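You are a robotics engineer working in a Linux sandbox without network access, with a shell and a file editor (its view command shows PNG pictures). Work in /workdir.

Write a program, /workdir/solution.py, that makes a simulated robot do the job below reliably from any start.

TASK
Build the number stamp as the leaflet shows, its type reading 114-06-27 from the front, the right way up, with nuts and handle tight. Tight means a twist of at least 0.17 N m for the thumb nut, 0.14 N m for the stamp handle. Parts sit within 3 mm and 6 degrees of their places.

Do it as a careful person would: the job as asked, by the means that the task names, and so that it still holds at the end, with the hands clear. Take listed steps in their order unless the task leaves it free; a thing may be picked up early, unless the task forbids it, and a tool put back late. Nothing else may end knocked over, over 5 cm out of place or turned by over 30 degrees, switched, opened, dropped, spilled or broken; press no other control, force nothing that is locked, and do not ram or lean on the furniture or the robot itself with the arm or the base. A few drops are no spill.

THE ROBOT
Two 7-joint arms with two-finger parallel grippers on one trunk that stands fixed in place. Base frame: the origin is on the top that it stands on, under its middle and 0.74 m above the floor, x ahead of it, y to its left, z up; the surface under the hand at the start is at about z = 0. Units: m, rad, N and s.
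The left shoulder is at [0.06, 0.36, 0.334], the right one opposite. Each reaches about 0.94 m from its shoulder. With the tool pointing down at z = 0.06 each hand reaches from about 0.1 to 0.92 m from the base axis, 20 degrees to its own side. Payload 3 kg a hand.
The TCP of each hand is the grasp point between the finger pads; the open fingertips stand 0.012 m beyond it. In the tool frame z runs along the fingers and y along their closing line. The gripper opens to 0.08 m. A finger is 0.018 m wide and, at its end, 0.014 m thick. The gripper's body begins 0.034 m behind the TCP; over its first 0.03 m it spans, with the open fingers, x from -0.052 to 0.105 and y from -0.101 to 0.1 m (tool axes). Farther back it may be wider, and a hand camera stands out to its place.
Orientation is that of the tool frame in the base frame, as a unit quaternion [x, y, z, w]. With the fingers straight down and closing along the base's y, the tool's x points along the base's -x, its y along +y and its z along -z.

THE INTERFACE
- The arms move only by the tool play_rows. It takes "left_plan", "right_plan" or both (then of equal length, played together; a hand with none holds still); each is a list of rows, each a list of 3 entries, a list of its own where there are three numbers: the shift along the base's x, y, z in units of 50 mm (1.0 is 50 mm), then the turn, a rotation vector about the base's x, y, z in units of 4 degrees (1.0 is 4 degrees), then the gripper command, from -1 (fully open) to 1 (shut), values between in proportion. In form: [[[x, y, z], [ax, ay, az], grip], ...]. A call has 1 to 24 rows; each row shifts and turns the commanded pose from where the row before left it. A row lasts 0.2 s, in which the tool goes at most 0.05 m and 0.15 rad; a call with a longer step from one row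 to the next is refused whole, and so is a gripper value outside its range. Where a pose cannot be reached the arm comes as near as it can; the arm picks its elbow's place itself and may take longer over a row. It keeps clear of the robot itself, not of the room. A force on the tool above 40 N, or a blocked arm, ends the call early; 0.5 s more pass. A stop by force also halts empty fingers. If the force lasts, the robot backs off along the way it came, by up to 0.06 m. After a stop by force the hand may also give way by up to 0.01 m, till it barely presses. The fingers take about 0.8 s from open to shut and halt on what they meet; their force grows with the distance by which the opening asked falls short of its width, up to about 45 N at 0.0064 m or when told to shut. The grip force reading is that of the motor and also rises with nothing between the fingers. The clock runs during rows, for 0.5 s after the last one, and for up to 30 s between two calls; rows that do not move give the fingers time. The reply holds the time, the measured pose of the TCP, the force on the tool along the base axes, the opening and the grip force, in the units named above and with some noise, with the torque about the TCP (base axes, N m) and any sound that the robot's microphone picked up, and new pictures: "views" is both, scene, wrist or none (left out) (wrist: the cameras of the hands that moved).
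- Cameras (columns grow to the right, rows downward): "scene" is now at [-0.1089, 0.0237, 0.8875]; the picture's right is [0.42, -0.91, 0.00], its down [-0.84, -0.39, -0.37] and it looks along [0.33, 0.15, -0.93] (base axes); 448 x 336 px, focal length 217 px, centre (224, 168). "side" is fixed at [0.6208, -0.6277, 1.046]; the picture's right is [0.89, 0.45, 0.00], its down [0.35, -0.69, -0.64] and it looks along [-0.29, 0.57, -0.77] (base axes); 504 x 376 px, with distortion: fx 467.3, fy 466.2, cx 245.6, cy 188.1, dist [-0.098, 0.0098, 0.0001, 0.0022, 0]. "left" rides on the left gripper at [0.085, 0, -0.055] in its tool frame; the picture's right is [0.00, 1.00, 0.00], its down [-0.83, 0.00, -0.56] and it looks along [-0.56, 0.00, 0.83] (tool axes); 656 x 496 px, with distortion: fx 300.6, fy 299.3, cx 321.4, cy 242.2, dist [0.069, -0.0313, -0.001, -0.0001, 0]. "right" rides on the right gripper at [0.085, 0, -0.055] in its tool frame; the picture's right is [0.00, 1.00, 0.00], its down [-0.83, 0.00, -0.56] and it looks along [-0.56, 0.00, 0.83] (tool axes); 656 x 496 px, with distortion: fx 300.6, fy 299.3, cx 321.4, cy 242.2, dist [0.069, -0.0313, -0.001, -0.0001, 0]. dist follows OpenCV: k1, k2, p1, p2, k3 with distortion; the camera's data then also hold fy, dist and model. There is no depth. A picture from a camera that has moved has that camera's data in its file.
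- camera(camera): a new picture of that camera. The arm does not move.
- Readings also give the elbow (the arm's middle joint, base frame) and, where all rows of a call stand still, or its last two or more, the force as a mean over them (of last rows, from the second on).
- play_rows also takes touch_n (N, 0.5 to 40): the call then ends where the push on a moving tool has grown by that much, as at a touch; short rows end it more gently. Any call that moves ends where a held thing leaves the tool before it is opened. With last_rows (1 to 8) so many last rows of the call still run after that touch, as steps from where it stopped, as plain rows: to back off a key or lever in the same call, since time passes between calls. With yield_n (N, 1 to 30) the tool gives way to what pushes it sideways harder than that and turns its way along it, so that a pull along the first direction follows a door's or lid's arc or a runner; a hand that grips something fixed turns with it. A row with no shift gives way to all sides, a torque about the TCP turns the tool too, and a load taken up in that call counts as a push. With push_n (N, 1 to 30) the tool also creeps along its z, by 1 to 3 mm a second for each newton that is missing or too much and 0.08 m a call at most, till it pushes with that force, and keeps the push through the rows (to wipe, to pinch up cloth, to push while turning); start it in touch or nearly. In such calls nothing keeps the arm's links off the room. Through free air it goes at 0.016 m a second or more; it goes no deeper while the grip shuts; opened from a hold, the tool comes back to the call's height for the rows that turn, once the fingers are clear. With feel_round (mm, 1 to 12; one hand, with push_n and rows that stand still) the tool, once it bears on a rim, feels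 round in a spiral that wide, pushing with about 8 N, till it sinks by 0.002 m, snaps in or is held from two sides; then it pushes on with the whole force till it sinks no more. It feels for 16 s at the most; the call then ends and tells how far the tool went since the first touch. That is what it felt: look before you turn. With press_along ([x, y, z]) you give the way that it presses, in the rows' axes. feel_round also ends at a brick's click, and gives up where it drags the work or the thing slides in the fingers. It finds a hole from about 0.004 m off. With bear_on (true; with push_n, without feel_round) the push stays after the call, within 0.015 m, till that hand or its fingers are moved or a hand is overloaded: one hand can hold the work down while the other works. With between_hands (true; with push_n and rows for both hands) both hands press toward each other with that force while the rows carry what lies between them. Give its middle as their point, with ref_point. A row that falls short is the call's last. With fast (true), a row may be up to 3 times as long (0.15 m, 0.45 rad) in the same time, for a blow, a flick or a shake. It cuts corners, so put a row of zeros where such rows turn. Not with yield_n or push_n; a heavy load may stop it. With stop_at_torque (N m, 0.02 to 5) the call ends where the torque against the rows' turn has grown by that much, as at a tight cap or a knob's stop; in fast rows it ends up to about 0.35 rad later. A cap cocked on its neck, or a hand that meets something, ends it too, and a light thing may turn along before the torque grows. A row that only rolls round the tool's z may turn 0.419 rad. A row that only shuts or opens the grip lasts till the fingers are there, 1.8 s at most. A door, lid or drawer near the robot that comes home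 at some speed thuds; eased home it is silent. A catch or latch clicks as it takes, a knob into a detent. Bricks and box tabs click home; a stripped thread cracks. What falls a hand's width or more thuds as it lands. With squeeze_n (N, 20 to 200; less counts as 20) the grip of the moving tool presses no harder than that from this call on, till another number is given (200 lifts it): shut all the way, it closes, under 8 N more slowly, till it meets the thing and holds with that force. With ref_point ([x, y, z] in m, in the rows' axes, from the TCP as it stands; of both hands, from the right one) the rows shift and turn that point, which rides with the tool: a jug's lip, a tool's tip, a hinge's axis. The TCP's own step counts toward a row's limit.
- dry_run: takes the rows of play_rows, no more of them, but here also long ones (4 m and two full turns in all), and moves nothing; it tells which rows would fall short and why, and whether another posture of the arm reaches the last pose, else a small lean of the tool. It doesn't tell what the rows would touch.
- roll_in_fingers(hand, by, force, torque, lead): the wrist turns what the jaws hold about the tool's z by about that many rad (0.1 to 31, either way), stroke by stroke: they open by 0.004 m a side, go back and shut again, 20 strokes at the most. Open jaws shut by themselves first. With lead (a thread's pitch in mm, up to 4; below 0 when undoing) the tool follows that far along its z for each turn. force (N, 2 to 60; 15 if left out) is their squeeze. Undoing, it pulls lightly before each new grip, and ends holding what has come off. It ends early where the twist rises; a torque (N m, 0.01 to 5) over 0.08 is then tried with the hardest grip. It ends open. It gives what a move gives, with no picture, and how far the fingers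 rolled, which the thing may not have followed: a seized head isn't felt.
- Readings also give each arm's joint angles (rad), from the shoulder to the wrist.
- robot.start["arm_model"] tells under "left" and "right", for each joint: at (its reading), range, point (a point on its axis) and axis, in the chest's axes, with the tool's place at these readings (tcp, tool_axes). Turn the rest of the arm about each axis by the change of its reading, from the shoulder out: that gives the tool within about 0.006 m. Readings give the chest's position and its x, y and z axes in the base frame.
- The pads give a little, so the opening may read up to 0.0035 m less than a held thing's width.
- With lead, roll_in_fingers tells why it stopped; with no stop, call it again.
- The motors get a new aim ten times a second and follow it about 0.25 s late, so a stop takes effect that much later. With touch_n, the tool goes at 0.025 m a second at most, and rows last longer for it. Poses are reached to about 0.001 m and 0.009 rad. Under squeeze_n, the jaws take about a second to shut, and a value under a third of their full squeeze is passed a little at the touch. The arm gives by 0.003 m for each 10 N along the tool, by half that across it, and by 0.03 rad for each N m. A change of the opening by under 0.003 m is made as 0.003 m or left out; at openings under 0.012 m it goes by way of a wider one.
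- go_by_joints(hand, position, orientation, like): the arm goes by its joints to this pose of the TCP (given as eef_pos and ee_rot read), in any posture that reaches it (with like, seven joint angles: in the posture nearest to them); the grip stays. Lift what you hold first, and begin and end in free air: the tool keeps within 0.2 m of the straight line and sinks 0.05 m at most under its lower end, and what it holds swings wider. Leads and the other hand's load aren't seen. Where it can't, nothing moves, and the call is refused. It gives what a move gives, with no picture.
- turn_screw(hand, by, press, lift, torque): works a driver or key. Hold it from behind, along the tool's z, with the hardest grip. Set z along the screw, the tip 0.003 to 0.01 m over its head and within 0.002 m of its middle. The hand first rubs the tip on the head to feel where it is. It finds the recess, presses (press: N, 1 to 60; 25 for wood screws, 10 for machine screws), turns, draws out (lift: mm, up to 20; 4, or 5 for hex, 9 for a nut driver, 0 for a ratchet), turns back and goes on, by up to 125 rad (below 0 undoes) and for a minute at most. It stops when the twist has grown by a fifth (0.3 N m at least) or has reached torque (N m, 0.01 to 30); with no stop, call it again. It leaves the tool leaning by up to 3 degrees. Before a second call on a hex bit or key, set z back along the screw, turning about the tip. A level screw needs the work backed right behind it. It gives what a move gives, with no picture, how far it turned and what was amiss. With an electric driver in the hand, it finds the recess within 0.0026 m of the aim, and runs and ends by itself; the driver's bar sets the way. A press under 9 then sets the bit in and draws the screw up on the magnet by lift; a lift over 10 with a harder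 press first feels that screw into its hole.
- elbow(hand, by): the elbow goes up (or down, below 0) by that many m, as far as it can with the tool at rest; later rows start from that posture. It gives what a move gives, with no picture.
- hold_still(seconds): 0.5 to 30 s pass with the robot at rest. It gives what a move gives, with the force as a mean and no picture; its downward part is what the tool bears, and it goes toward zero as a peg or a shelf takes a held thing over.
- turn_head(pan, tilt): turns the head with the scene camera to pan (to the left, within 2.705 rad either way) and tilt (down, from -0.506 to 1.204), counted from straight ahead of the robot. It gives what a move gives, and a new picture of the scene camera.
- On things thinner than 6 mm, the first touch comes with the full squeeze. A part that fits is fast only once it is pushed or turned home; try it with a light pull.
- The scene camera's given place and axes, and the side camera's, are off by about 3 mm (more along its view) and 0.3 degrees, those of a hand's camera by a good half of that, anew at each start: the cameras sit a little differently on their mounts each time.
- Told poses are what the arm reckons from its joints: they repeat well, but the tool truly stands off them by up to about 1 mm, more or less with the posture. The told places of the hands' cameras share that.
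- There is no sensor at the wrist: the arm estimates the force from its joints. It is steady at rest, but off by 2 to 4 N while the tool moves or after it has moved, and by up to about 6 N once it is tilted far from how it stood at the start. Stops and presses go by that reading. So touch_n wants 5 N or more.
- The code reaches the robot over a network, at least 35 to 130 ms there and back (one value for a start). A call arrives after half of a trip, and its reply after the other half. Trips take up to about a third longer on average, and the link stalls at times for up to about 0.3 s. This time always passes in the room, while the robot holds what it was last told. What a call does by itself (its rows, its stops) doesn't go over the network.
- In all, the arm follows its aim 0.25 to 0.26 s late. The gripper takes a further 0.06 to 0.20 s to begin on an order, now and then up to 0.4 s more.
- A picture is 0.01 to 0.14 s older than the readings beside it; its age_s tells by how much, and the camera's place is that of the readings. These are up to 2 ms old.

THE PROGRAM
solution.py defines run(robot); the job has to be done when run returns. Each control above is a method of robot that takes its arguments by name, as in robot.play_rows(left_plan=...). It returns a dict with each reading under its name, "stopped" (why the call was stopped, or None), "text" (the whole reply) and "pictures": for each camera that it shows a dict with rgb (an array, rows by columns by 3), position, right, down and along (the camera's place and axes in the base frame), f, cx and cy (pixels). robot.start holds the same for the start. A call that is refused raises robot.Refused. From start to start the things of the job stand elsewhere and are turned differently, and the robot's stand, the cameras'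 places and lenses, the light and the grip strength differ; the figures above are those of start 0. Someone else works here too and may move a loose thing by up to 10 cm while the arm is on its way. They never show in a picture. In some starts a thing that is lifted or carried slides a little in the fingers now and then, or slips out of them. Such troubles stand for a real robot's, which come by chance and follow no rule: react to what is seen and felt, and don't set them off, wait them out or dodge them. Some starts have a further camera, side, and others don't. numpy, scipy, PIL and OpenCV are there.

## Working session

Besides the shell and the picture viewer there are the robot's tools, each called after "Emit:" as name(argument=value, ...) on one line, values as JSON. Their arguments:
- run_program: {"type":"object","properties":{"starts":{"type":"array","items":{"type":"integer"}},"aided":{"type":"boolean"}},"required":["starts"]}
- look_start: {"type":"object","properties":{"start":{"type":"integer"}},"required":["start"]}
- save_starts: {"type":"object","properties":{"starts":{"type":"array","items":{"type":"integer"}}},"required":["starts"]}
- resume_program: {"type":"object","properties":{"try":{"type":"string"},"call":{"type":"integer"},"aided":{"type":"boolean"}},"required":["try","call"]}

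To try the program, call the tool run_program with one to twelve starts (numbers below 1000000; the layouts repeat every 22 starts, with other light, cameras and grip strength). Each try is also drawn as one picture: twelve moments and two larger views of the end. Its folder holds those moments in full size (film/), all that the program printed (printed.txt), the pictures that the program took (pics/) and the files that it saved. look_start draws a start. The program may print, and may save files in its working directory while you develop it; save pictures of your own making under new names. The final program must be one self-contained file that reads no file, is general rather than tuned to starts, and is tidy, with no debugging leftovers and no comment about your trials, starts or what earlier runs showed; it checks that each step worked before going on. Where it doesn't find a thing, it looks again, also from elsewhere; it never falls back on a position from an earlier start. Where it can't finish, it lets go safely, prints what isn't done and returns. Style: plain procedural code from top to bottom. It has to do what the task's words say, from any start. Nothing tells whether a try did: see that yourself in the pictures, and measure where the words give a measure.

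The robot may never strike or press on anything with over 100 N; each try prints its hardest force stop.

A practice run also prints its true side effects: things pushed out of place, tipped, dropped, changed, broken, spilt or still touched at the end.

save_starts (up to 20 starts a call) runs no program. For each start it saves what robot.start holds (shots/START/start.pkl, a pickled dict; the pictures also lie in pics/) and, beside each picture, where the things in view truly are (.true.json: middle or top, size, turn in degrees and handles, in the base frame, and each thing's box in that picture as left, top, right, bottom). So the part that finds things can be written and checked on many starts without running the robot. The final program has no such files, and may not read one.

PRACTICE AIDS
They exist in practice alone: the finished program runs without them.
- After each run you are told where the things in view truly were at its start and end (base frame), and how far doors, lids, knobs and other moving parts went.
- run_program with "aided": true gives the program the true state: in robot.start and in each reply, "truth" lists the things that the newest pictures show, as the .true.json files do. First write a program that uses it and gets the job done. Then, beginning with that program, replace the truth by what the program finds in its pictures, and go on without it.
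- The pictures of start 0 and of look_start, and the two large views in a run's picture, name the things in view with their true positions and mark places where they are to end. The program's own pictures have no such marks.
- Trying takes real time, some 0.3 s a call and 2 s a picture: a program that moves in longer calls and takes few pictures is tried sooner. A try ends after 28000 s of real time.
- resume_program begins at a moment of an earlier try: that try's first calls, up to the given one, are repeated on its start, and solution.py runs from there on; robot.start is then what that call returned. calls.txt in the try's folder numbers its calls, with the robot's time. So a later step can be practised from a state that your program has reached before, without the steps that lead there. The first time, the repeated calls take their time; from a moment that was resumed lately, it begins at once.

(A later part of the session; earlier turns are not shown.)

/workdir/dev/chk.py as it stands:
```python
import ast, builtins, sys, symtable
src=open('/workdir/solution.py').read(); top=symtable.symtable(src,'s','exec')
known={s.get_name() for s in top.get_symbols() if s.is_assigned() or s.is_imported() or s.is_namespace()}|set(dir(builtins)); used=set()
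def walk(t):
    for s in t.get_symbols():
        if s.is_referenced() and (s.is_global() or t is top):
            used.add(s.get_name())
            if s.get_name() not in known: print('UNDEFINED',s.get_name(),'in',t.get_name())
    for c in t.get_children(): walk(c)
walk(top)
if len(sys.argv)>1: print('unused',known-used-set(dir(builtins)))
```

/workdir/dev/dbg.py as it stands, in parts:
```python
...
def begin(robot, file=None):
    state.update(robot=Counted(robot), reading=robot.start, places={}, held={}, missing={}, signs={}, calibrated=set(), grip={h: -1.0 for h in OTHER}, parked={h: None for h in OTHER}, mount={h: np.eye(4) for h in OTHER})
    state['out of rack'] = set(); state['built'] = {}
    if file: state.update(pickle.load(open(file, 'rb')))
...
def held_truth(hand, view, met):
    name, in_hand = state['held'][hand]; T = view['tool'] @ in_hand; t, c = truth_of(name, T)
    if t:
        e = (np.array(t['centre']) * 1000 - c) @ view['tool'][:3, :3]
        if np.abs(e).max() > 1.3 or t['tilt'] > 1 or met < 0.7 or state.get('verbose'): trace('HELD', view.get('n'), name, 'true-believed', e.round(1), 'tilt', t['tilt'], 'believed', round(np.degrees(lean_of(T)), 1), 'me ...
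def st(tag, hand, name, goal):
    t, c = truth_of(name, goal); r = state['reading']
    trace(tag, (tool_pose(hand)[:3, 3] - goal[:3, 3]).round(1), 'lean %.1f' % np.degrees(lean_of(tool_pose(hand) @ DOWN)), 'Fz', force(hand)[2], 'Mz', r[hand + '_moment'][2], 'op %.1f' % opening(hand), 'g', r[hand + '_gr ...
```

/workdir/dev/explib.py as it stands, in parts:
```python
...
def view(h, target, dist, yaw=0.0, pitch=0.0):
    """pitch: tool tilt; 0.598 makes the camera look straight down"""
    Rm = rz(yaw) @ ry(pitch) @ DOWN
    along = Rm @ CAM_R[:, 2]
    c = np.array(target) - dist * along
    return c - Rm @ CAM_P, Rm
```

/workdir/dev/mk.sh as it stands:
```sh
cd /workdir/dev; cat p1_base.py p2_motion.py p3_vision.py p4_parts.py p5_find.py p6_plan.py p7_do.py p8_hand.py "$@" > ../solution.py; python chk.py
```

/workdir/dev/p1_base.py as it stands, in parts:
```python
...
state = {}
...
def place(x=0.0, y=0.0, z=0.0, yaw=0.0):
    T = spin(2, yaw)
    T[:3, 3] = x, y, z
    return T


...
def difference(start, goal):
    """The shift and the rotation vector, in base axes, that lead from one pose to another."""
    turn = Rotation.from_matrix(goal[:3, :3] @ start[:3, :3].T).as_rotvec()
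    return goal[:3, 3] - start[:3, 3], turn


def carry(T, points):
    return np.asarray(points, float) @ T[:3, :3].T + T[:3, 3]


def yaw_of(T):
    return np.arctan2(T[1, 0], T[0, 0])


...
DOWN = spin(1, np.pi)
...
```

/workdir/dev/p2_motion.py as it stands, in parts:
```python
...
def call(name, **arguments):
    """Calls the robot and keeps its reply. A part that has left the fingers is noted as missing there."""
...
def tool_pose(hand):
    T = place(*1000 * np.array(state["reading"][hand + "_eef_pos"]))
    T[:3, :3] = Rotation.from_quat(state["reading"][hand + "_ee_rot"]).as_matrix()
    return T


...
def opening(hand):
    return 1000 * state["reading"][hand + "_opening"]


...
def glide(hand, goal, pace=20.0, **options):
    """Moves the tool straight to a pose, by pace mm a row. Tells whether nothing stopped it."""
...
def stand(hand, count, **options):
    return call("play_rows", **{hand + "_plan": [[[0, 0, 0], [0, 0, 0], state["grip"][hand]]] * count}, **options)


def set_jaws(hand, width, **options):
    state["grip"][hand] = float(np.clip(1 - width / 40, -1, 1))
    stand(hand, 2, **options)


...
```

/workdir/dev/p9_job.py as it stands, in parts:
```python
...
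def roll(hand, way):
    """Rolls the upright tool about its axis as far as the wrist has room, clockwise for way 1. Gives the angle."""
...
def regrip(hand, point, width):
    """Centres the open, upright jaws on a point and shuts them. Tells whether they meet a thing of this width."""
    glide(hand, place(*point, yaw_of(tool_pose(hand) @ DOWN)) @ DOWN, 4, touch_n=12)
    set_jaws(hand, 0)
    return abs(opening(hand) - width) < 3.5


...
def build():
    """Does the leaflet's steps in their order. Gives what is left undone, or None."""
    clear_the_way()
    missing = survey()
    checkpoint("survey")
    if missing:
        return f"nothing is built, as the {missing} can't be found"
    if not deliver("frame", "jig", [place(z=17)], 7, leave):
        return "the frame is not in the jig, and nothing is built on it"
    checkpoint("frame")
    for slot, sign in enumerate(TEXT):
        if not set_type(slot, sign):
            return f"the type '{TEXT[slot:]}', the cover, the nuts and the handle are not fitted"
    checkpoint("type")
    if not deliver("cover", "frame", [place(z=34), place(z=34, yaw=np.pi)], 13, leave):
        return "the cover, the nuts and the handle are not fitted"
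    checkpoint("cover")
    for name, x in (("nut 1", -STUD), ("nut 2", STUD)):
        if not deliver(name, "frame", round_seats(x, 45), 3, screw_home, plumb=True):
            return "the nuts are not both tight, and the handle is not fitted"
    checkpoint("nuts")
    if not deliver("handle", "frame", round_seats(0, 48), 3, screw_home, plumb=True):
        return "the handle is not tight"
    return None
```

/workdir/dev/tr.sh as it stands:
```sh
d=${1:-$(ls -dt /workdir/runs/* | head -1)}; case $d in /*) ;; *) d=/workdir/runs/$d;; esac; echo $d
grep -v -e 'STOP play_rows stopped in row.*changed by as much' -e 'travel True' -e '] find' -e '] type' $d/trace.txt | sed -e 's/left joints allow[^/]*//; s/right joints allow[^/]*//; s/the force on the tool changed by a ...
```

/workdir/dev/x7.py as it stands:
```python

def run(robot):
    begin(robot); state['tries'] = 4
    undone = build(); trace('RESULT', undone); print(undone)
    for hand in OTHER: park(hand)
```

Emit:
run_program(starts=[0,8,5], aided=true)

```text
start 0: the program ran to its end; ended at 723 s after 645 calls; force stops 0; side effects: none; picture: runs/026_start0/film.png
truly, at the start (base frame, m): stamp frame middle [0.155, -0.061, 0.023], turned -77.0 degrees; number type middle [0.244, 0.506, 0.023], turned -56.0 degrees; number type middle [0.316, 0.499, 0.023], turned -56.0 degrees; number type middle [0.25, 0.398, 0.023], turned -56.0 degrees; dash type middle [0.264, 0.575, 0.023], turned -56.0 degrees; number type middle [0.172, 0.512, 0.023], turned -56.0 degrees; number type middle [0.296, 0.43, 0.023], turned -56.0 degrees; dash type middle [0.224, 0.436, 0.023], turned -56.0 degrees; number type middle [0.29, 0.537, 0.023], turned -56.0 degrees; number type middle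 [0.218, 0.543, 0.023], turned -56.0 degrees; stamp cover middle [0.304, -0.016, 0.018], turned -87.0 degrees; thumb nut middle [0.372, 0.113, 0.008], turned -113.0 degrees; thumb nut middle [0.384, -0.084, 0.008], turned -84.0 degrees; stamp handle middle [0.46, -0.092, 0.018], turned 121.0 degrees; spare type middle [0.342, 0.461, 0.023], turned -56.0 degrees; spare type middle [0.27, 0.468, 0.023], turned -56.0 degrees
truly, at the end (base frame, m): stamp frame middle [0.238, 0.199, 0.04], turned -90.0 degrees; number type middle [0.244, 0.506, 0.023], turned -56.0 degrees; number type middle [0.316, 0.499, 0.023], turned -56.0 degrees; number type middle [0.25, 0.398, 0.023], turned -56.0 degrees; dash type middle [0.264, 0.575, 0.023], turned -56.0 degrees; number type middle [0.172, 0.512, 0.023], turned -56.0 degrees; number type middle [0.296, 0.43, 0.023], turned -56.0 degrees; dash type middle [0.224, 0.436, 0.023], turned -56.0 degrees; number type middle [0.29, 0.537, 0.023], turned -56.0 degrees; number type middle [0.218, 0.543, 0.023], turned -56.0 degrees; stamp cover middle [0.245, 0.2, 0.059], turned -90.0 degrees; thumb nut middle [0.246, 0.099, 0.064], turned 55.0 degrees; thumb nut middle [0.245, 0.299, 0.065], turned -146.0 degrees; stamp handle middle [0.245, 0.2, 0.078], turned 91.0 degrees; stamp leaflet middle [0.531, 0.227, 0.133], turned -97.0 degrees; spare type middle [0.27, 0.468, 0.023], turned -56.0 degrees

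start 8: the program ran to its end; ended at 619 s after 446 calls; force stops 0; side effects: none; picture: runs/026_start8/film.png
truly, at the start (base frame, m): stamp frame middle [0.113, -0.236, 0.023], turned 171.0 degrees; number type middle [0.338, 0.257, 0.023], turned -99.0 degrees; number type middle [0.386, 0.203, 0.023], turned -99.0 degrees; number type middle [0.268, 0.174, 0.023], turned -99.0 degrees; dash type middle [0.4, 0.294, 0.023], turned -99.0 degrees; number type middle [0.289, 0.311, 0.023], turned -99.0 degrees; number type middle [0.324, 0.166, 0.023], turned -99.0 degrees; dash type middle [0.275, 0.22, 0.023], turned -99.0 degrees; number type middle [0.393, 0.249, 0.023], turned -99.0 degrees; number type middle [0.345, 0.303, 0.023], turned -99.0 degrees; stamp cover middle [0.286, -0.305, 0.02], turned -88.0 degrees; thumb nut middle [0.403, -0.215, 0.008], turned -87.0 degrees; thumb nut middle [0.323, -0.135, 0.008], turned -114.0 degrees; stamp handle middle [0.355, -0.342, 0.018], turned 95.0 degrees; stamp leaflet middle [0.566, -0.018, 0.133], turned -98.0 degrees; spare type middle [0.379, 0.158, 0.023], turned -99.0 degrees
truly, at the end (base frame, m): stamp frame middle [0.238, 0.0, 0.04], turned -90.0 degrees; number type middle [0.338, 0.257, 0.023], turned -99.0 degrees; number type middle [0.386, 0.203, 0.023], turned -99.0 degrees; number type middle [0.268, 0.174, 0.023], turned -99.0 degrees; dash type middle [0.4, 0.294, 0.023], turned -99.0 degrees; number type middle [0.289, 0.311, 0.023], turned -99.0 degrees; number type middle [0.324, 0.166, 0.023], turned -99.0 degrees; dash type middle [0.275, 0.22, 0.023], turned -99.0 degrees; number type middle [0.393, 0.249, 0.023], turned -99.0 degrees; number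 type middle [0.345, 0.303, 0.023], turned -99.0 degrees; stamp cover middle [0.245, -0.001, 0.059], turned -89.0 degrees; thumb nut middle [0.246, -0.1, 0.065], turned 34.0 degrees; thumb nut middle [0.244, 0.1, 0.065], turned 67.0 degrees; stamp handle middle [0.245, -0.001, 0.078], turned 10.0 degrees; spare type middle [0.379, 0.158, 0.023], turned -99.0 degrees; spare type middle [0.331, 0.212, 0.023], turned -99.0 degrees

start 5: the program ran to its end; ended at 672 s after 571 calls; force stops 0; side effects: none; picture: runs/026_start5/film.png
truly, at the start (base frame, m): stamp frame middle [0.185, -0.592, 0.023], turned -96.0 degrees; number type middle [0.204, 0.084, 0.023], turned -97.0 degrees; number type middle [0.254, 0.031, 0.023], turned -97.0 degrees; number type middle [0.138, -0.001, 0.023], turned -97.0 degrees; dash type middle [0.266, 0.123, 0.023], turned -97.0 degrees; number type middle [0.154, 0.136, 0.023], turned -97.0 degrees; number type middle [0.193, -0.008, 0.023], turned -97.0 degrees; dash type middle [0.143, 0.045, 0.023], turned -97.0 degrees; number type middle [0.26, 0.077, 0.023], turned -97.0 degrees; number type middle [0.21, 0.129, 0.023], turned -97.0 degrees; stamp cover middle [0.298, -0.512, 0.02], turned -89.0 degrees; thumb nut middle [0.331, -0.296, 0.008], turned 95.0 degrees; thumb nut middle [0.384, -0.399, 0.008], turned -116.0 degrees; stamp handle middle [0.439, -0.517, 0.018], turned -73.0 degrees; cover rest middle [0.298, -0.512, 0.006], turned -89.0 degrees; stamp leaflet middle [0.519, -0.095, 0.133], turned -71.0 degrees
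truly, at the end (base frame, m): stamp frame middle [0.238, -0.2, 0.04], turned -90.0 degrees; number type middle [0.204, 0.084, 0.023], turned -97.0 degrees; number type middle [0.254, 0.031, 0.023], turned -97.0 degrees; number type middle [0.138, -0.001, 0.023], turned -97.0 degrees; dash type middle [0.266, 0.123, 0.023], turned -97.0 degrees; number type middle [0.154, 0.136, 0.023], turned -97.0 degrees; number type middle [0.193, -0.008, 0.023], turned -97.0 degrees; dash type middle [0.143, 0.045, 0.023], turned -97.0 degrees; number type middle [0.26, 0.077, 0.023], turned -97.0 degrees; number type middle [0.21, 0.129, 0.023], turned -97.0 degrees; stamp cover middle [0.245, -0.2, 0.059], turned -90.0 degrees; thumb nut middle [0.246, -0.3, 0.065], turned -33.0 degrees; thumb nut middle [0.245, -0.1, 0.065], turned 74.0 degrees; stamp handle middle [0.245, -0.2, 0.078], turned -177.0 degrees; spare type middle [0.249, -0.014, 0.023], turned -97.0 degrees; spare type middle [0.199, 0.038, 0.023], turned -97.0 degrees
```

```bash
cd /workdir/dev; sh tr.sh 026_start0 | grep -v -e colour -e 'at grasp' | cut -c1-200 | sed -n '1,200p' | awk '!/stroke/ || NR%2==0'
```

```text
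/workdir/runs/026_start0
[13 16] mount left [0.83 -0.97 -0.94] 0.9807527
[28 31] mount right [-1.31 -1.1 3.35] 0.96045876
[38 57] ===== frame None direct right 1.46 [1. -0. -0. 0. -0. -1. 0. 0. -0. 0. -1. 19.5] 48 48 [161.45 -59.53 0.]
[56 82] HELD 20 frame true-believed [-0.3 -0.2 -0.1] tilt 1 believed 1.1 met 0.84
[58 85] HELD 21 frame true-believed [0.8 -0.6 0.1] tilt 1 believed 0.2 met 0.86
[60 87] down [244.5 200. 43.3] F [0.3 0. -2.7] M [0.15, -0.07, 0.15] open 31.9 grip 44.9 | / stopped in row 4 (right hand): TOUCH
[60 87] err [-0.31 -0.75 7.06] [-0. 0.1 0.13]
[62 88] HELD 22 frame true-believed [0.6 -0.4 -0.1] tilt 1 believed 0.3 met 0.85
[64 89] HELD 23 frame true-believed [0.5 -0.2 -0.4] tilt 1 believed 0.3 met 0.84
[66 92] down [244.6 201.1 40.1] F [0.2 -0.8 -2.2] M [0.31, -0.21, 0.26] open 31.9 grip 44.8 | / stopped in row 6 (right hand): TOUCH
[66 92] err [-0.21 0.39 3.87] [0.51 -0.31 -0.18]
[67 92] STOP play_rows stopped in row 5 (right hand): it sank and bears again, or is held from two sides; the commanded pose is now the measured one
[67 99] felt [245.3 200.7 36.4] F [0.8 -0.8 -1.4] M [0.12, -0.1, 0.09] open 31.9 grip 45.0 | / the right tool went since the first touch: [0.0003, -0.0008, -0.0036] / stopped in row 5 (right hand): it
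[67 99] err [0.49 -0.01 0.17]
[70 102] seated frame True [0.42 0.06 0.24] [-0.01 -0.17 -0.59] 0.85
[70 102] CHECKPOINT frame
[70 102] ===== cover None direct right 0.62 [1. -0. -0. 0. -0. -1. 0. 0. -0. 0. -1. 12.5] 46 46 [303.23 -16.92 11.47]
[85 117] HELD 29 cover true-believed [-0.6 0.9 0.4] tilt 1 believed 0.6 met 0.89
[87 118] HELD 30 cover true-believed [-0.9 0.6 1.3] tilt 0 believed 0.3 met 0.83
[89 122] down [245.2 201.4 64.1] F [-0.4 0.5 2.4] M [-0.03, -0.06, 0.01] open 28.8 grip 44.8 | / stopped in row 9 (right hand): TOUCH
[89 122] err [-0.06 0.17 0.43] [0.16 0.01 0.15]
[92 124] seated cover True [0.05 0.96 0.23] [-0.09 -0.28 -0.04] 0.8
[92 124] CHECKPOINT cover
[92 124] ===== nut 1 None direct right 2.19 [-0.77 -0.64 0. 0. -0.64 0.77 0. 0. -0. 0. -1. 14.5] 39 39 [383.04 -83.95 0.]
[107 143] slid? 0.55 0.55 [-0. 0.25 0.18] 0.27
[107 143] HELD 35 nut 1 true-believed [1.5 -0.1 -0.6] tilt 0 believed 0.3 met 0.55
[109 145] slid? 0.52 0.52 [0. 0. -0.01] 0.25
[109 145] HELD 36 nut 1 true-believed [1.3 0.1 0.1] tilt 0 believed 0.3 met 0.52
[111 148] down [246.2 299.8 76.9] F [-1.1 1.4 2.3] M [-0.08, 0.0, 0.11] open 22.0 grip 45.4 | 
[111 148] err [-0.41 0.55 -0.31] [0.27 0.3 0.37]
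[111 148] contact [0.9 -0.7 20.] lean 0.4 Fz 2.3 Mz 0.11 op 22.0 g 45.4 | [0.246, 0.3, 0.07] 6.0 0 []
[130 158] stroke 3.2 [-0.3 -0.8 18.7] lean 0.3 Fz 1.6 Mz 0.11 op 21.8 g 45.4 | [0.245, 0.301, 0.069] -176.0 0 []
[151 172] stroke 6.8 [0.1 -0.1 17.3] lean 0.4 Fz 0.4 Mz 0.04 op 21.8 g 44.8 | [0.246, 0.3, 0.069] -23.0 0 []
[170 187] stroke 10.8 [0.1 -0.6 17.8] lean 0.2 Fz 1.7 Mz 0.06 op 22.0 g 44.8 | [0.245, 0.301, 0.068] 107.0 0 []
[189 202] stroke 14.8 [-0.5 -0.8 16.7] lean 0.4 Fz 0.1 Mz 0.08 op 21.8 g 44.8 | [0.244, 0.301, 0.068] -121.0 0 []
[208 216] stroke 18.8 [-0.4 -0.5 15.9] lean 0.3 Fz -1.1 Mz 0.13 op 22.0 g 44.6 | [0.244, 0.301, 0.067] 10.0 0 []
[227 232] stroke 22.8 [0.4 -0.2 15.2] lean 0.2 Fz 1.3 Mz 0.06 op 22.0 g 44.6 | [0.245, 0.301, 0.066] 141.0 0 []
[249 246] stroke 26.0 [-0.9 -0.1 14.9] lean 0.1 Fz 0.8 Mz 0.02 op 22.0 g 45.2 | [0.244, 0.3, 0.066] -41.0 0 []
[270 260] stroke 29.6 [0.4 -0.6 14.3] lean 0.3 Fz -0.6 Mz 0.23 op 22.0 g 45.5 | [0.245, 0.301, 0.065] 112.0 0 []
[289 274] stroke 33.6 [0.4 -0.5 14.3] lean 0.3 Fz -0.5 Mz -0.03 op 21.8 g 44.9 | [0.245, 0.301, 0.065] -116.0 0 []
[310 290] stroke 37.2 [-0.2 0.1 14.2] lean 0.6 Fz 0.7 Mz 0.35 op 21.8 g 45.1 | [0.245, 0.3, 0.065] -144.0 0 []
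[331 306] stroke 40.8 [-1.2 0.2 15.5] lean 0.3 Fz -0.5 Mz 0.34 op 21.8 g 45.1 | [0.244, 0.3, 0.066] -145.0 0 []
[351 320] stroke 44.4 [0.2 -0.2 14.] lean 0.6 Fz -0.3 Mz 0.19 op 21.8 g 45.3 | [0.246, 0.3, 0.065] -146.0 0 []
[373 334] stroke 47.6 [-0. 0.1 15.3] lean 0.5 Fz 0.1 Mz 0.45 op 21.8 g 45.6 | [0.245, 0.3, 0.065] -146.0 0 []
[391 346] STOP roll_in_fingers the twist at the wrist rose to the torque asked for
[391 360] checked the twist at the wrist rose to the torque asked for [0.3 -0.1 14.1] lean 0.3 Fz 0.2 Mz 0.01 op 35.2 g 0.1 | [0.245, 0.3, 0.065] -147.0 0 []
[394 362] screwed nut 1 True -0.55 0.69 True
[394 362] RESULT nut 1 True
[394 362] ===== nut 2 None direct right 0.41 [-1. 0. 0. 0. 0. 1. 0. 0. -0. 0. -1. 14.5] 39 39 [372.04 112.17 0.]
[408 379] slid? 0.66 0.66 [-0. 0.08 -0.04] 0.16
[408 379] HELD 41 nut 2 true-believed [1. 0.1 -0.5] tilt 0 believed 0.2 met 0.66
[410 381] slid? 0.63 0.65 [0. -0.02 0.02] 0.12
[410 381] HELD 42 nut 2 true-believed [1.3 0.1 0.2] tilt 0 believed 0.1 met 0.63
[412 384] down [244.5 100.3 76.9] F [0.9 0.3 0.1] M [-0.22, 0.01, 0.23] open 21.8 grip 45.4 | / stopped in row 4 (right hand): TOUCH
[412 384] err [0.21 0.09 -0.32] [0.29 0.21 0.11]
[412 384] contact [0.1 0.2 19.9] lean 0.2 Fz 0.1 Mz 0.23 op 21.8 g 45.4 | [0.244, 0.1, 0.07] -139.0 0 []
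[416 389] stroke 3.6 [0.9 -0.3 20.2] lean 0.1 Fz -0.1 Mz 0.18 op 22.0 g 45.1 | [0.244, 0.099, 0.069] 17.0 0 []
[430 408] stroke 11.6 [1.1 -0. 18.1] lean 0.2 Fz -0.8 Mz 0.1 op 22.0 g 45.0 | [0.246, 0.1, 0.069] -81.0 0 []
[444 428] stroke 19.6 [0.7 -0.3 15.6] lean 0.1 Fz -1.1 Mz 0.17 op 21.8 g 44.5 | [0.245, 0.1, 0.067] -179.0 0 []
[458 447] stroke 27.6 [0.3 -0. 14.4] lean 0.5 Fz 0.0 Mz 0.05 op 21.8 g 44.7 | [0.244, 0.1, 0.066] 84.0 1 []
[472 466] stroke 35.6 [-0.2 0.3 14.7] lean 0.3 Fz -0.3 Mz 0.4 op 22.0 g 44.6 | [0.244, 0.1, 0.065] 69.0 0 []
[486 484] stroke 43.6 [0.4 -0.3 14.3] lean 0.2 Fz 0.6 Mz 0.34 op 22.0 g 44.6 | [0.244, 0.1, 0.065] 68.0 0 []
[500 501] stroke 51.6 [-0.3 0.3 15.4] lean 0.0 Fz 0.7 Mz 0.22 op 21.8 g 45.0 | [0.244, 0.1, 0.064] 56.0 0 []
[506 525] checked None [0.1 0.5 15.2] lean 0.1 Fz 0.2 Mz 0.1 op 35.0 g 0.1 | [0.244, 0.1, 0.064] 56.0 0 []
[509 527] screwed nut 2 False 0.54 0.71 True
[520 540] stroke 5.2 [-0.2 -0.1 18.5] lean 0.2 Fz -0.7 Mz 0.29 op 22.0 g 44.7 | [0.244, 0.1, 0.065] 55.0 0 []
[534 558] stroke 13.2 [-0.2 -0. 16.7] lean 0.2 Fz 1.3 Mz 0.32 op 22.0 g 45.2 | [0.244, 0.1, 0.064] 54.0 0 []
[540 564] STOP roll_in_fingers the twist at the wrist rose to the torque asked for
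[540 575] checked the twist at the wrist rose to the torque asked for [0.1 0.1 16.8] lean 0.3 Fz 0.2 Mz 0.12 op 35.0 g 0.0 | [0.245, 0.1, 0.064] 54.0 0 []
[543 577] screwed nut 2 True -0.61 0.57 True
[543 577] RESULT nut 2 True
[543 577] ===== handle None direct right 0.47 [-0.77 -0.64 0. 0. -0.64 0.77 0. 0. -0. 0. -1. 28.] 46 46 [459.23 -92.19 0.]
[558 596] HELD 48 handle true-believed [0.5 0. 0.2] tilt 1 believed 0.2 met 0.8
[560 598] HELD 49 handle true-believed [0.1 0.3 0.2] tilt 1 believed 0.3 met 0.78
[562 600] down [245.3 200.1 91.9] F [-1. -1.9 5.4] M [-0.18, -0.07, 0.26] open 27.9 grip 44.7 | 
[562 600] err [0.22 -0.51 -0.9] [-0.45 0.13 0.05]
[562 600] contact [0.5 -0.5 32.5] lean 0.5 Fz 5.4 Mz 0.26 op 27.9 g 44.7 | [0.245, 0.2, 0.082] 91.0 0 []
[573 616] stroke 8.8 [-0.4 0.2 31.1] lean 0.6 Fz -0.3 Mz 0.1 op 27.9 g 44.9 | [0.244, 0.201, 0.081] -50.0 0 []
[587 637] stroke 17.6 [-0.4 -0.1 29.8] lean 0.4 Fz 0.7 Mz 0.17 op 27.9 g 45.1 | [0.245, 0.201, 0.079] 166.0 0 []
[601 657] stroke 26.4 [0.4 -0.6 28.5] lean 0.3 Fz 0.1 Mz 0.55 op 27.9 g 44.9 | [0.245, 0.2, 0.078] 90.0 0 []
[615 676] stroke 35.2 [-0.1 -0.6 28.7] lean 0.6 Fz -0.5 Mz 0.6 op 27.9 g 44.9 | [0.245, 0.2, 0.078] 90.0 0 []
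[629 694] stroke 44.0 [-0.2 -0.6 28.6] lean 0.6 Fz 0.4 Mz 0.39 op 27.9 g 44.9 | [0.245, 0.2, 0.078] 90.0 0 []
[642 709] STOP roll_in_fingers the twist at the wrist rose to the torque asked for
[642 721] checked the twist at the wrist rose to the torque asked for [0.3 -0.8 27.7] lean 0.2 Fz 0.2 Mz 0.08 op 43.6 g 0.1 | [0.245, 0.2, 0.078] 91.0 0 []
[645 723] screwed handle True 1.01 0.81 True
[645 723] RESULT handle True
```

```bash
cd /workdir/dev && for r in 026_start8 026_start5; do sh tr.sh $r | grep -e '=====' -e screwed -e checked -e RESULT -e refused -e 'no ' -e STOP -e contact -e HELD | cut -c1-200; done
```

```text
[4 5] refused left [0.09 -0.38 0.06 2.44 0.03 1.09 0.13] [0. -0.9 0. 1.9 0. 1.7 -0.3] [480. 296. 345.] [310. 360. 722.] it found no way there; nothing moved
[6 8] refused right [0.32 -0.26 0.12 2.32 0.04 1.08 0.42] [0. -0.9 0. 1.9 0. 1.7 -0.3] [480. -159. 345.] [310. -360. 722.] it found no way there; nothing moved
[40 60] ===== frame None relay left 3.77 [-0.98 0. 0.17 -100. 0. 1. 0. 0. -0.17 0. -0.98 20.88] 48 48 [110.6 -243.41 0.]
[42 96] refused left [1. 0.39 0.07 2.09 0.43 1.08 -1.48] [1.33 0.63 -0.03 1.81 0.25 0.8 -2.17] [249. -112. 126.] [209. -259. 91.] it found no way there; nothing moved
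[43 97] refused left [1.11 0.51 0.07 1.95 0.31 0.93 -1.81] [1.33 0.63 -0.03 1.81 0.25 0.8 -2.17] [238. -184. 105.] [209. -259. 91.] it found no way there; nothing moved
[63 114] ===== frame None direct left 1.87 [-0.98 0. 0.17 -25. 0. 1. 0. 0. -0.17 0. -0.98 20.88] 48 48 [130.97 -213.47 -0.13]
[78 131] HELD 23 frame true-believed [1. 0.5 0.4] tilt 1 believed 1.5 met 0.58
[80 133] HELD 24 frame true-believed [0.1 0.6 0.2] tilt 1 believed 0.6 met 0.69
[84 137] HELD 25 frame true-believed [0.6 -0.1 0.6] tilt 0 believed 0.5 met 0.68
[86 138] HELD 26 frame true-believed [-0.4 0.1 0.8] tilt 0 believed 0.4 met 0.7
[89 141] STOP play_rows stopped in row 5 (left hand): it sank and bears again, or is held from two sides; the commanded pose is now the measured one
[92 147] ===== cover None direct left 0.91 [-1. 0. 0. 0. 0. 1. 0. 0. -0. 0. -1. 7.] 46 46 [284.81 -304.95 12.]
[107 165] HELD 32 cover true-believed [0.2 -0.2 0.7] tilt 1 believed 1.3 met 0.78
[109 166] HELD 33 cover true-believed [0.6 -0.5 1.] tilt 0 believed 0.7 met 0.78
[114 173] ===== nut 1 None direct right 0.69 [-1. 0. 0. 0. 0. 1. 0. 0. -0. 0. -1. 14.5] 39 39 [321.19 -135.63 0.]
[130 195] HELD 38 nut 1 true-believed [0.6 0.4 0.1] tilt 1 believed 0.7 met 0.55
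[132 196] HELD 39 nut 1 true-believed [0.8 0.6 0.4] tilt 1 believed 0.9 met 0.52
[134 199] contact [-0.6 0.6 18.3] lean 1.1 Fz 4.8 Mz -0.16 op 21.8 g 37.9 | [0.245, 0.1, 0.07] -140.0 0 []
[228 316] STOP roll_in_fingers the twist at the wrist rose to the torque asked for
[228 328] checked the twist at the wrist rose to the torque asked for [0.1 -0. 14.3] lean 0.4 Fz 0.4 Mz -0.04 op 36.0 g 0.1 | [0.245, 0.1, 0.065] 66.0 0 []
[231 330] screwed nut 1 True -1.26 0.65 True
[231 330] RESULT nut 1 True
[231 330] ===== nut 2 None direct left 0.54 [-1. 0. 0. 0. 0. 1. 0. 0. -0. 0. -1. 14.5] 39 39 [400.62 -214.76 0.]
[248 355] HELD 44 nut 2 true-believed [0.8 0.3 -0.3] tilt 1 believed 1.3 met 0.47
[250 356] HELD 45 nut 2 true-believed [0.7 0. -0.3] tilt 1 believed 0.7 met 0.51
[252 359] contact [-0. 0.5 21.] lean 0.2 Fz 0.6 Mz 0.1 op 22.1 g 37.8 | [0.245, -0.1, 0.07] -177.0 0 []
[339 467] STOP roll_in_fingers the twist at the wrist rose to the torque asked for
[339 479] checked the twist at the wrist rose to the torque asked for [-0.1 0.2 14.9] lean 0.5 Fz -1.1 Mz 0.08 op 36.0 g 0.1 | [0.244, -0.1, 0.065] 34.0 0 []
[342 481] screwed nut 2 True 0.06 0.67 True
[342 481] RESULT nut 2 True
[342 481] ===== handle None direct left 0.96 [-1. 0. 0. 0. 0. 1. 0. 0. -0. 0. -1. 28.] 46 46 [351.98 -344.77 0.]
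[355 497] HELD 50 handle true-believed [-0.1 -0.4 -0.9] tilt 1 believed 1.2 met 0.75
[357 499] HELD 51 handle true-believed [0.5 0.1 -0.5] tilt 1 believed 0.7 met 0.79
[359 501] contact [0.1 0.1 33.3] lean 0.6 Fz 1.3 Mz 0.29 op 28.1 g 38.0 | [0.245, 0.0, 0.082] 6.0 1 []
[439 605] STOP roll_in_fingers the twist at the wrist rose to the torque asked for
[439 617] checked the twist at the wrist rose to the torque asked for [-0.5 -0.4 28.4] lean 0.5 Fz -1.0 Mz -0.07 op 44.4 g 0.1 | [0.245, -0.001, 0.078] 10.0 0 []
[442 619] screwed handle True -0.29 0.81 True
[442 619] RESULT handle True
[38 51] ===== frame None direct right 2.77 [-1. 0. 0. 0. 0. 1. 0. 0. -0. 0. -1. 19.5] 48 48 [191.29 -593.17 0.]
[56 84] HELD 20 frame true-believed [0.6 0.4 -0.2] tilt 0 believed 0.3 met 0.93
[58 86] HELD 21 frame true-believed [-0.2 -0. 0.] tilt 0 believed 0.3 met 0.84
[62 90] HELD 22 frame true-believed [0.6 -0.5 0.5] tilt 1 believed 1.1 met 0.85
[64 91] HELD 23 frame true-believed [-0.3 -0.4 -0.] tilt 0 believed 0.1 met 0.85
[69 96] ===== cover None direct right 2.43 [-1. 0. 0. 0. 0. 1. 0. 0. -0. 0. -1. 7.] 46 46 [297.91 -513.11 12.]
[84 117] HELD 29 cover true-believed [0.4 -0.5 0.8] tilt 0 believed 0.4 met 0.74
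[86 118] HELD 30 cover true-believed [0.5 -0.6 0.3] tilt 0 believed 0.3 met 0.66
[91 124] ===== nut 1 None direct right 1.54 [-1. 0. 0. 0. 0. 1. 0. 0. -0. 0. -1. 14.5] 39 39 [383.31 -400.03 0.]
[105 144] HELD 35 nut 1 true-believed [1.3 -0.8 -0.2] tilt 0 believed 0.4 met 0.64
[107 145] HELD 36 nut 1 true-believed [0.3 -0.7 0.3] tilt 0 believed 0.2 met 0.62
[109 148] contact [0.7 -0.2 20.] lean 0.3 Fz 1.8 Mz 0.0 op 22.3 g 23.4 | [0.246, -0.1, 0.07] -147.0 0 []
[189 255] STOP roll_in_fingers the twist at the wrist rose to the torque asked for
[189 268] checked the twist at the wrist rose to the torque asked for [-0.6 -0.4 15.9] lean 0.1 Fz 0.0 Mz 0.01 op 35.0 g 0.1 | [0.245, -0.1, 0.065] 73.0 0 []
[192 270] screwed nut 1 True 0.62 0.75 True
[192 270] RESULT nut 1 True
[192 270] ===== nut 2 None direct left 0.91 [0.94 -0.34 -0. 0. -0.34 -0.94 0. 0. -0. 0. -1. 14.5] 39 39 [330.89 -296.8 0.]
[207 292] refused left [1.14 0.82 0.04 1.51 -0.04 0.81 -2.29] [1.31 0.7 -0.01 1.65 0.01 0.8 -2.03] [332. -296. 79.] [246. -300. 107.] it found no way there; nothing moved
[210 295] HELD 41 nut 2 true-believed [0.7 0.2 0.3] tilt 1 believed 0.5 met 0.62
[212 296] HELD 42 nut 2 true-believed [0.1 0.4 0.3] tilt 0 believed 0.1 met 0.67
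[214 299] contact [1.9 -0.5 19.7] lean 0.1 Fz 2.3 Mz -0.02 op 22.3 g 22.8 | [0.245, -0.301, 0.07] 105.0 0 []
[453 489] STOP roll_in_fingers the twist at the wrist rose to the torque asked for
[453 511] checked the twist at the wrist rose to the torque asked for [0.4 1.1 14.8] lean 0.1 Fz 0.2 Mz 0.01 op 35.0 g 0.0 | [0.244, -0.3, 0.065] -34.0 0 []
[456 513] screwed nut 2 True -0.25 0.5 True
[456 513] RESULT nut 2 True
[456 513] ===== handle None direct right 2.69 [-1. 0. 0. 0. 0. 1. 0. 0. -0. 0. -1. 28.] 46 46 [439.46 -517.76 0.]
[470 532] refused right [-0.27 0.12 -0.11 2.69 0.03 0.33 -0.42] [-0.64 0.29 1.54 2.72 2.5 -0.49 -0.08] [440. -518. 94.] [245. -200. 123.] it found no way there; nothing moved
[471 535] refused right [-0.46 0.21 0.72 2.7 1.28 -0.08 -0.27] [-0.64 0.29 1.54 2.72 2.5 -0.49 -0.08] [465. -326. 93.] [245. -200. 123.] it found no way there; nothing moved
[474 539] HELD 47 handle true-believed [-0.4 -0.5 0.] tilt 0 believed 0.5 met 0.76
[476 540] HELD 48 handle true-believed [-0.7 0.2 -0.4] tilt 0 believed 0.4 met 0.74
[478 543] contact [-0.2 -0.1 34.8] lean 0.5 Fz -0.8 Mz 0.08 op 28.5 g 22.6 | [0.244, -0.2, 0.082] -164.0 0 []
[565 658] STOP roll_in_fingers the twist at the wrist rose to the torque asked for
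[565 670] checked the twist at the wrist rose to the torque asked for [0.1 -1.3 27.6] lean 0.1 Fz 0.7 Mz -0.13 op 44.6 g 0.1 | [0.245, -0.2, 0.078] -177.0 0 []
[568 672] screwed handle True 0.79 0.91 True
[568 672] RESULT handle True
```

```bash
cd /workdir/dev && sh tr.sh 026_start5 | grep -e stroke | cut -c1-130 | awk 'NR>7 && NR<14 || NR>36' | head -40; cat > x10.py <<'E'
def turn(hand, angle, **o):
    n = int(np.ceil(abs(angle) / 0.4)); T = tool_pose(hand)
    r = call("play_rows", **{hand + "_plan": [[[0, 0, 0], list(T[:3, 2] * np.degrees(angle / n) / 4), state["grip"][hand]]] * n}, **o)
    return r['stopped'] and round(norm(difference(T, tool_pose(hand))[1]), 2)
def run(robot):
    begin(robot); hand='right'; state['grip'][hand]=1-opening(hand)/40; state['places']['leaflet']=place(900,0)
    home=place(245.3,-100,56.5); name='nut 1'; point=carry(home,[0,0,15])
    stand(hand,2); st('start',hand,name,home)
    for tq in (0.12,0.16,0.2,0.25,0.3,0.36):
        out=[]
        for shut in (0,1,0,1):
            set_jaws(hand,31); roll(hand,-1); glide(hand, place(*point, yaw_of(tool_pose(hand) @ DOWN)) @ DOWN, 4); turn(hand,0.8)
            if shut: set_jaws(hand,0)
            out.append(turn(hand,2.8,stop_at_torque=tq))
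        st('%.2f %s'%(tq,out),hand,name,home)
    for tq in (0.25,0.25,0.3,0.3,0.36):
        set_jaws(hand,31); regrip(hand,point,23)
        s=call('roll_in_fingers',hand=hand,by=3,force=60,torque=tq,lead=1.0)['stopped']; st('rif %.2f %s'%(tq,s),hand,name,home)
E
sh mk.sh p9_job.py dbg.py x10.py; grep -n -e roll_in /workdir/runs/026_start5/calls.txt
```

```text
[162 220] stroke 35.2 [0.4 0.1 15.1] lean 0.0 Fz -0.3 Mz 0.19 op 22.0 g 22.8 | [0.246, -0.1, 0.065] 75.0 0 []
[169 230] stroke 39.6 [0.4 0. 15.6] lean 0.0 Fz 0.2 Mz 0.13 op 22.0 g 23.1 | [0.245, -0.1, 0.065] 74.0 0 []
[176 239] stroke 44.0 [-0. -0.2 15.3] lean 0.1 Fz 2.5 Mz 0.08 op 22.0 g 23.5 | [0.246, -0.1, 0.065] 73.0 0 []
[183 249] stroke 48.4 [0.1 -0.2 15.4] lean 0.0 Fz 0.2 Mz 0.01 op 22.0 g 23.1 | [0.246, -0.1, 0.065] 73.0 0 []
[221 303] stroke 2.0 [1.5 -0.2 19.4] lean 0.4 Fz -2.3 Mz 0.0 op 22.3 g 23.2 | [0.246, -0.301, 0.07] -6.0 1 []
[229 310] stroke 4.0 [1.4 -0.1 19.8] lean 0.6 Fz 2.1 Mz 0.01 op 22.3 g 23.1 | [0.246, -0.301, 0.069] -120.0 1 []
[445 484] stroke 50.0 [-0.7 0.6 14.6] lean 0.4 Fz 0.9 Mz 0.0 op 22.6 g 23.1 | [0.244, -0.301, 0.065] -34.0 0 []
[482 548] stroke 4.4 [0. -0.8 34.] lean 0.6 Fz -2.3 Mz 0.02 op 28.5 g 23.1 | [0.245, -0.2, 0.082] -52.0 0 []
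[489 557] stroke 8.4 [0. -0.3 31.8] lean 0.5 Fz 1.1 Mz -0.07 op 28.5 g 23.5 | [0.246, -0.199, 0.081] 78.0 1 []
[496 566] stroke 12.4 [-0.1 -0.3 31.] lean 0.2 Fz 0.5 Mz -0.18 op 28.2 g 23.1 | [0.245, -0.2, 0.08] -151.0 0 []
[503 576] stroke 16.4 [0. -0.4 30.6] lean 0.2 Fz 3.2 Mz 0.06 op 28.5 g 23.1 | [0.245, -0.199, 0.08] -20.0 1 []
[510 587] stroke 20.4 [-0.2 -0.5 29.7] lean 0.2 Fz 0.3 Mz 0.05 op 28.5 g 22.8 | [0.245, -0.2, 0.079] 110.0 0 []
[517 598] stroke 24.4 [-0.1 -0.2 29.] lean 0.2 Fz -0.8 Mz 0.03 op 28.5 g 22.9 | [0.245, -0.199, 0.078] -118.0 0 []
[524 607] stroke 28.4 [0.8 0.4 28.8] lean 0.2 Fz 1.2 Mz 0.3 op 28.5 g 22.9 | [0.244, -0.2, 0.078] 180.0 0 []
[531 616] stroke 32.4 [0.3 -0.1 28.2] lean 0.3 Fz 0.3 Mz 0.34 op 28.5 g 22.4 | [0.244, -0.2, 0.078] 180.0 0 []
[538 625] stroke 36.4 [0.2 -0.1 28.] lean 0.2 Fz -0.8 Mz 0.2 op 28.5 g 22.9 | [0.244, -0.2, 0.078] 180.0 0 []
[545 634] stroke 40.4 [-0.1 0.2 28.9] lean 0.4 Fz 1.1 Mz 0.38 op 28.2 g 23.2 | [0.244, -0.2, 0.078] 180.0 0 []
[552 643] stroke 44.4 [-0.1 -0.1 28.5] lean 0.5 Fz -0.1 Mz 0.31 op 28.5 g 23.0 | [0.244, -0.2, 0.078] 180.0 0 []
[559 652] stroke 48.4 [-0.4 -0. 28.4] lean 0.7 Fz -0.1 Mz 0.16 op 28.5 g 23.3 | [0.244, -0.2, 0.078] 180.0 0 []
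189:189 267.8 s roll_in_fingers
453:453 511.1 s roll_in_fingers
565:565 669.6 s roll_in_fingers
```

Emit:
resume_program(try="026_start5", call=189, aided=true)

```text
start 5: the program ran to its end; ended at 588 s after 177 calls; force stops 0; side effects: none; picture: runs/027_start5/film.png
truly, at the start (base frame, m): stamp frame middle [0.185, -0.592, 0.023], turned -96.0 degrees; number type middle [0.204, 0.084, 0.023], turned -97.0 degrees; number type middle [0.254, 0.031, 0.023], turned -97.0 degrees; number type middle [0.138, -0.001, 0.023], turned -97.0 degrees; dash type middle [0.266, 0.123, 0.023], turned -97.0 degrees; number type middle [0.154, 0.136, 0.023], turned -97.0 degrees; number type middle [0.193, -0.008, 0.023], turned -97.0 degrees; dash type middle [0.143, 0.045, 0.023], turned -97.0 degrees; number type middle [0.26, 0.077, 0.023], turned -97.0 degrees; number type middle [0.21, 0.129, 0.023], turned -97.0 degrees; stamp cover middle [0.298, -0.512, 0.02], turned -89.0 degrees; thumb nut middle [0.331, -0.296, 0.008], turned 95.0 degrees; thumb nut middle [0.384, -0.399, 0.008], turned -116.0 degrees; stamp handle middle [0.439, -0.517, 0.018], turned -73.0 degrees; cover rest middle [0.298, -0.512, 0.006], turned -89.0 degrees; stamp leaflet middle [0.519, -0.095, 0.133], turned -71.0 degrees
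truly, at the end (base frame, m): stamp frame middle [0.238, -0.2, 0.04], turned -90.0 degrees; number type middle [0.204, 0.084, 0.023], turned -97.0 degrees; number type middle [0.254, 0.031, 0.023], turned -97.0 degrees; number type middle [0.138, -0.001, 0.023], turned -97.0 degrees; dash type middle [0.266, 0.123, 0.023], turned -97.0 degrees; number type middle [0.154, 0.136, 0.023], turned -97.0 degrees; number type middle [0.193, -0.008, 0.023], turned -97.0 degrees; dash type middle [0.143, 0.045, 0.023], turned -97.0 degrees; number type middle [0.26, 0.077, 0.023], turned -97.0 degrees; number type middle [0.21, 0.129, 0.023], turned -97.0 degrees; stamp cover middle [0.244, -0.2, 0.059], turned -90.0 degrees; thumb nut middle [0.331, -0.296, 0.008], turned 95.0 degrees; thumb nut middle [0.245, -0.1, 0.065], turned 71.0 degrees; stamp handle middle [0.439, -0.517, 0.018], turned -73.0 degrees; spare type middle [0.249, -0.014, 0.023], turned -97.0 degrees; spare type middle [0.199, 0.038, 0.023], turned -97.0 degrees
```

```bash
cd /workdir/dev; sh tr.sh 027_start5 | grep -v STOP | cut -c1-200
```

```text
/workdir/runs/027_start5
[1 269] start [-0.1 -0.3 16.3] lean 0.1 Fz -0.1 Mz 0.01 op 35.0 g 0.1 | [0.245, -0.1, 0.065] 73.0 0 []
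[27 295] 0.12 [np.float64(0.28), np.float64(0.3), None, np.float64(0.38)] [0.7 0.7 15.9] lean 0.0 Fz 0.3 Mz 0.24 op 22.3 g 22.8 | [0.244, -0.1, 0.065] 73.0 0 []
[53 327] 0.16 [None, None, None, np.float64(0.09)] [0.6 0.1 14.7] lean 0.3 Fz 0.6 Mz 0.14 op 22.6 g 22.5 | [0.244, -0.101, 0.065] 73.0 0 []
[79 357] 0.20 [None, np.float64(0.28), None, np.float64(1.03)] [0.5 -0.5 14.3] lean 0.3 Fz -0.3 Mz 0.04 op 22.3 g 23.0 | [0.245, -0.1, 0.065] 73.0 0 []
[105 386] 0.25 [None, np.float64(0.25), None, np.float64(0.44)] [0.4 0.5 15.6] lean 0.4 Fz 0.6 Mz -0.01 op 22.6 g 23.1 | [0.245, -0.1, 0.065] 74.0 0 []
[131 418] 0.30 [None, None, None, np.float64(0.32)] [0.2 0.4 15.3] lean 0.4 Fz 1.9 Mz 0.01 op 22.3 g 23.0 | [0.245, -0.1, 0.065] 74.0 0 []
[157 451] 0.36 [None, None, None, None] [0.3 0. 15.8] lean 0.5 Fz 7.9 Mz -0.08 op 22.0 g 23.0 | [0.245, -0.1, 0.065] 73.0 0 []
[161 487] rif 0.25 the twist at the wrist rose to the torque asked for [-0. 0.6 13.5] lean 0.3 Fz 0.5 Mz 0.08 op 35.0 g 0.2 | [0.245, -0.1, 0.065] 73.0 0 []
[165 508] rif 0.25 None [-0.2 0.6 16.9] lean 0.3 Fz 0.6 Mz 0.07 op 35.0 g 0.0 | [0.245, -0.101, 0.065] 73.0 0 []
[169 539] rif 0.30 None [-0.2 -0.5 15.8] lean 0.2 Fz 0.6 Mz -0.01 op 35.3 g 0.0 | [0.246, -0.101, 0.065] 72.0 0 []
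[173 568] rif 0.30 None [0.2 0.1 16.5] lean 0.3 Fz -0.5 Mz -0.12 op 35.0 g 0.0 | [0.245, -0.1, 0.065] 71.0 0 []
[177 588] rif 0.36 None [-0.4 0.6 15.7] lean 0.4 Fz -0.6 Mz 0.02 op 35.0 g 0.0 | [0.245, -0.1, 0.065] 71.0 0 []
```

```bash
cd /workdir/dev && sed -i 's/round_seats(0, 48)/round_seats(0, 47.5)/' p9_job.py && sed -i '/st("stroke/d' p9_job.py && python - <<'E'
s=open('dbg.py').read()
s=s.replace("e.round(1), 'tilt'","e.round(1), 'true in tool', carry(inv(view['tool']), np.array(t['centre']) * 1000).round(1), 'tilt'").replace("or t['tilt'] > 1 or met < 0.7 or","or t['tilt'] > 2 or met < 0.45 or")
open('dbg.py','w').write(s)
E
sed -i 's/trace("slid?", \(.*\))$/slid_met > met + 0.1 and trace("slid?", \1)/' p8_hand.py; grep -n 'slid?' p8_hand.py; sh mk.sh p9_job.py dbg.py x7.py
cat > sm.sh <<'E'
for r in "$@"; do sh /workdir/dev/tr.sh $r | grep -e runs/ -e '=====.*relay' -e 'screwed.*False' -e RESULT -e '] no ' -e 'STOP' -e HELD -e LOST -e 'slid?' -e 'seated.*False' -e 'bad grip' -e felt | grep -v -e 'torque asked' -e 'it sank' | cut -c1-${W:-170}; done
E
```

```text
41:        slid_met > met + 0.1 and trace("slid?", float(met), float(slid_met), (inv(tool) @ slid)[:3, 3] - in_hand[:3, 3], np.degrees(lean_of(slid)))
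```

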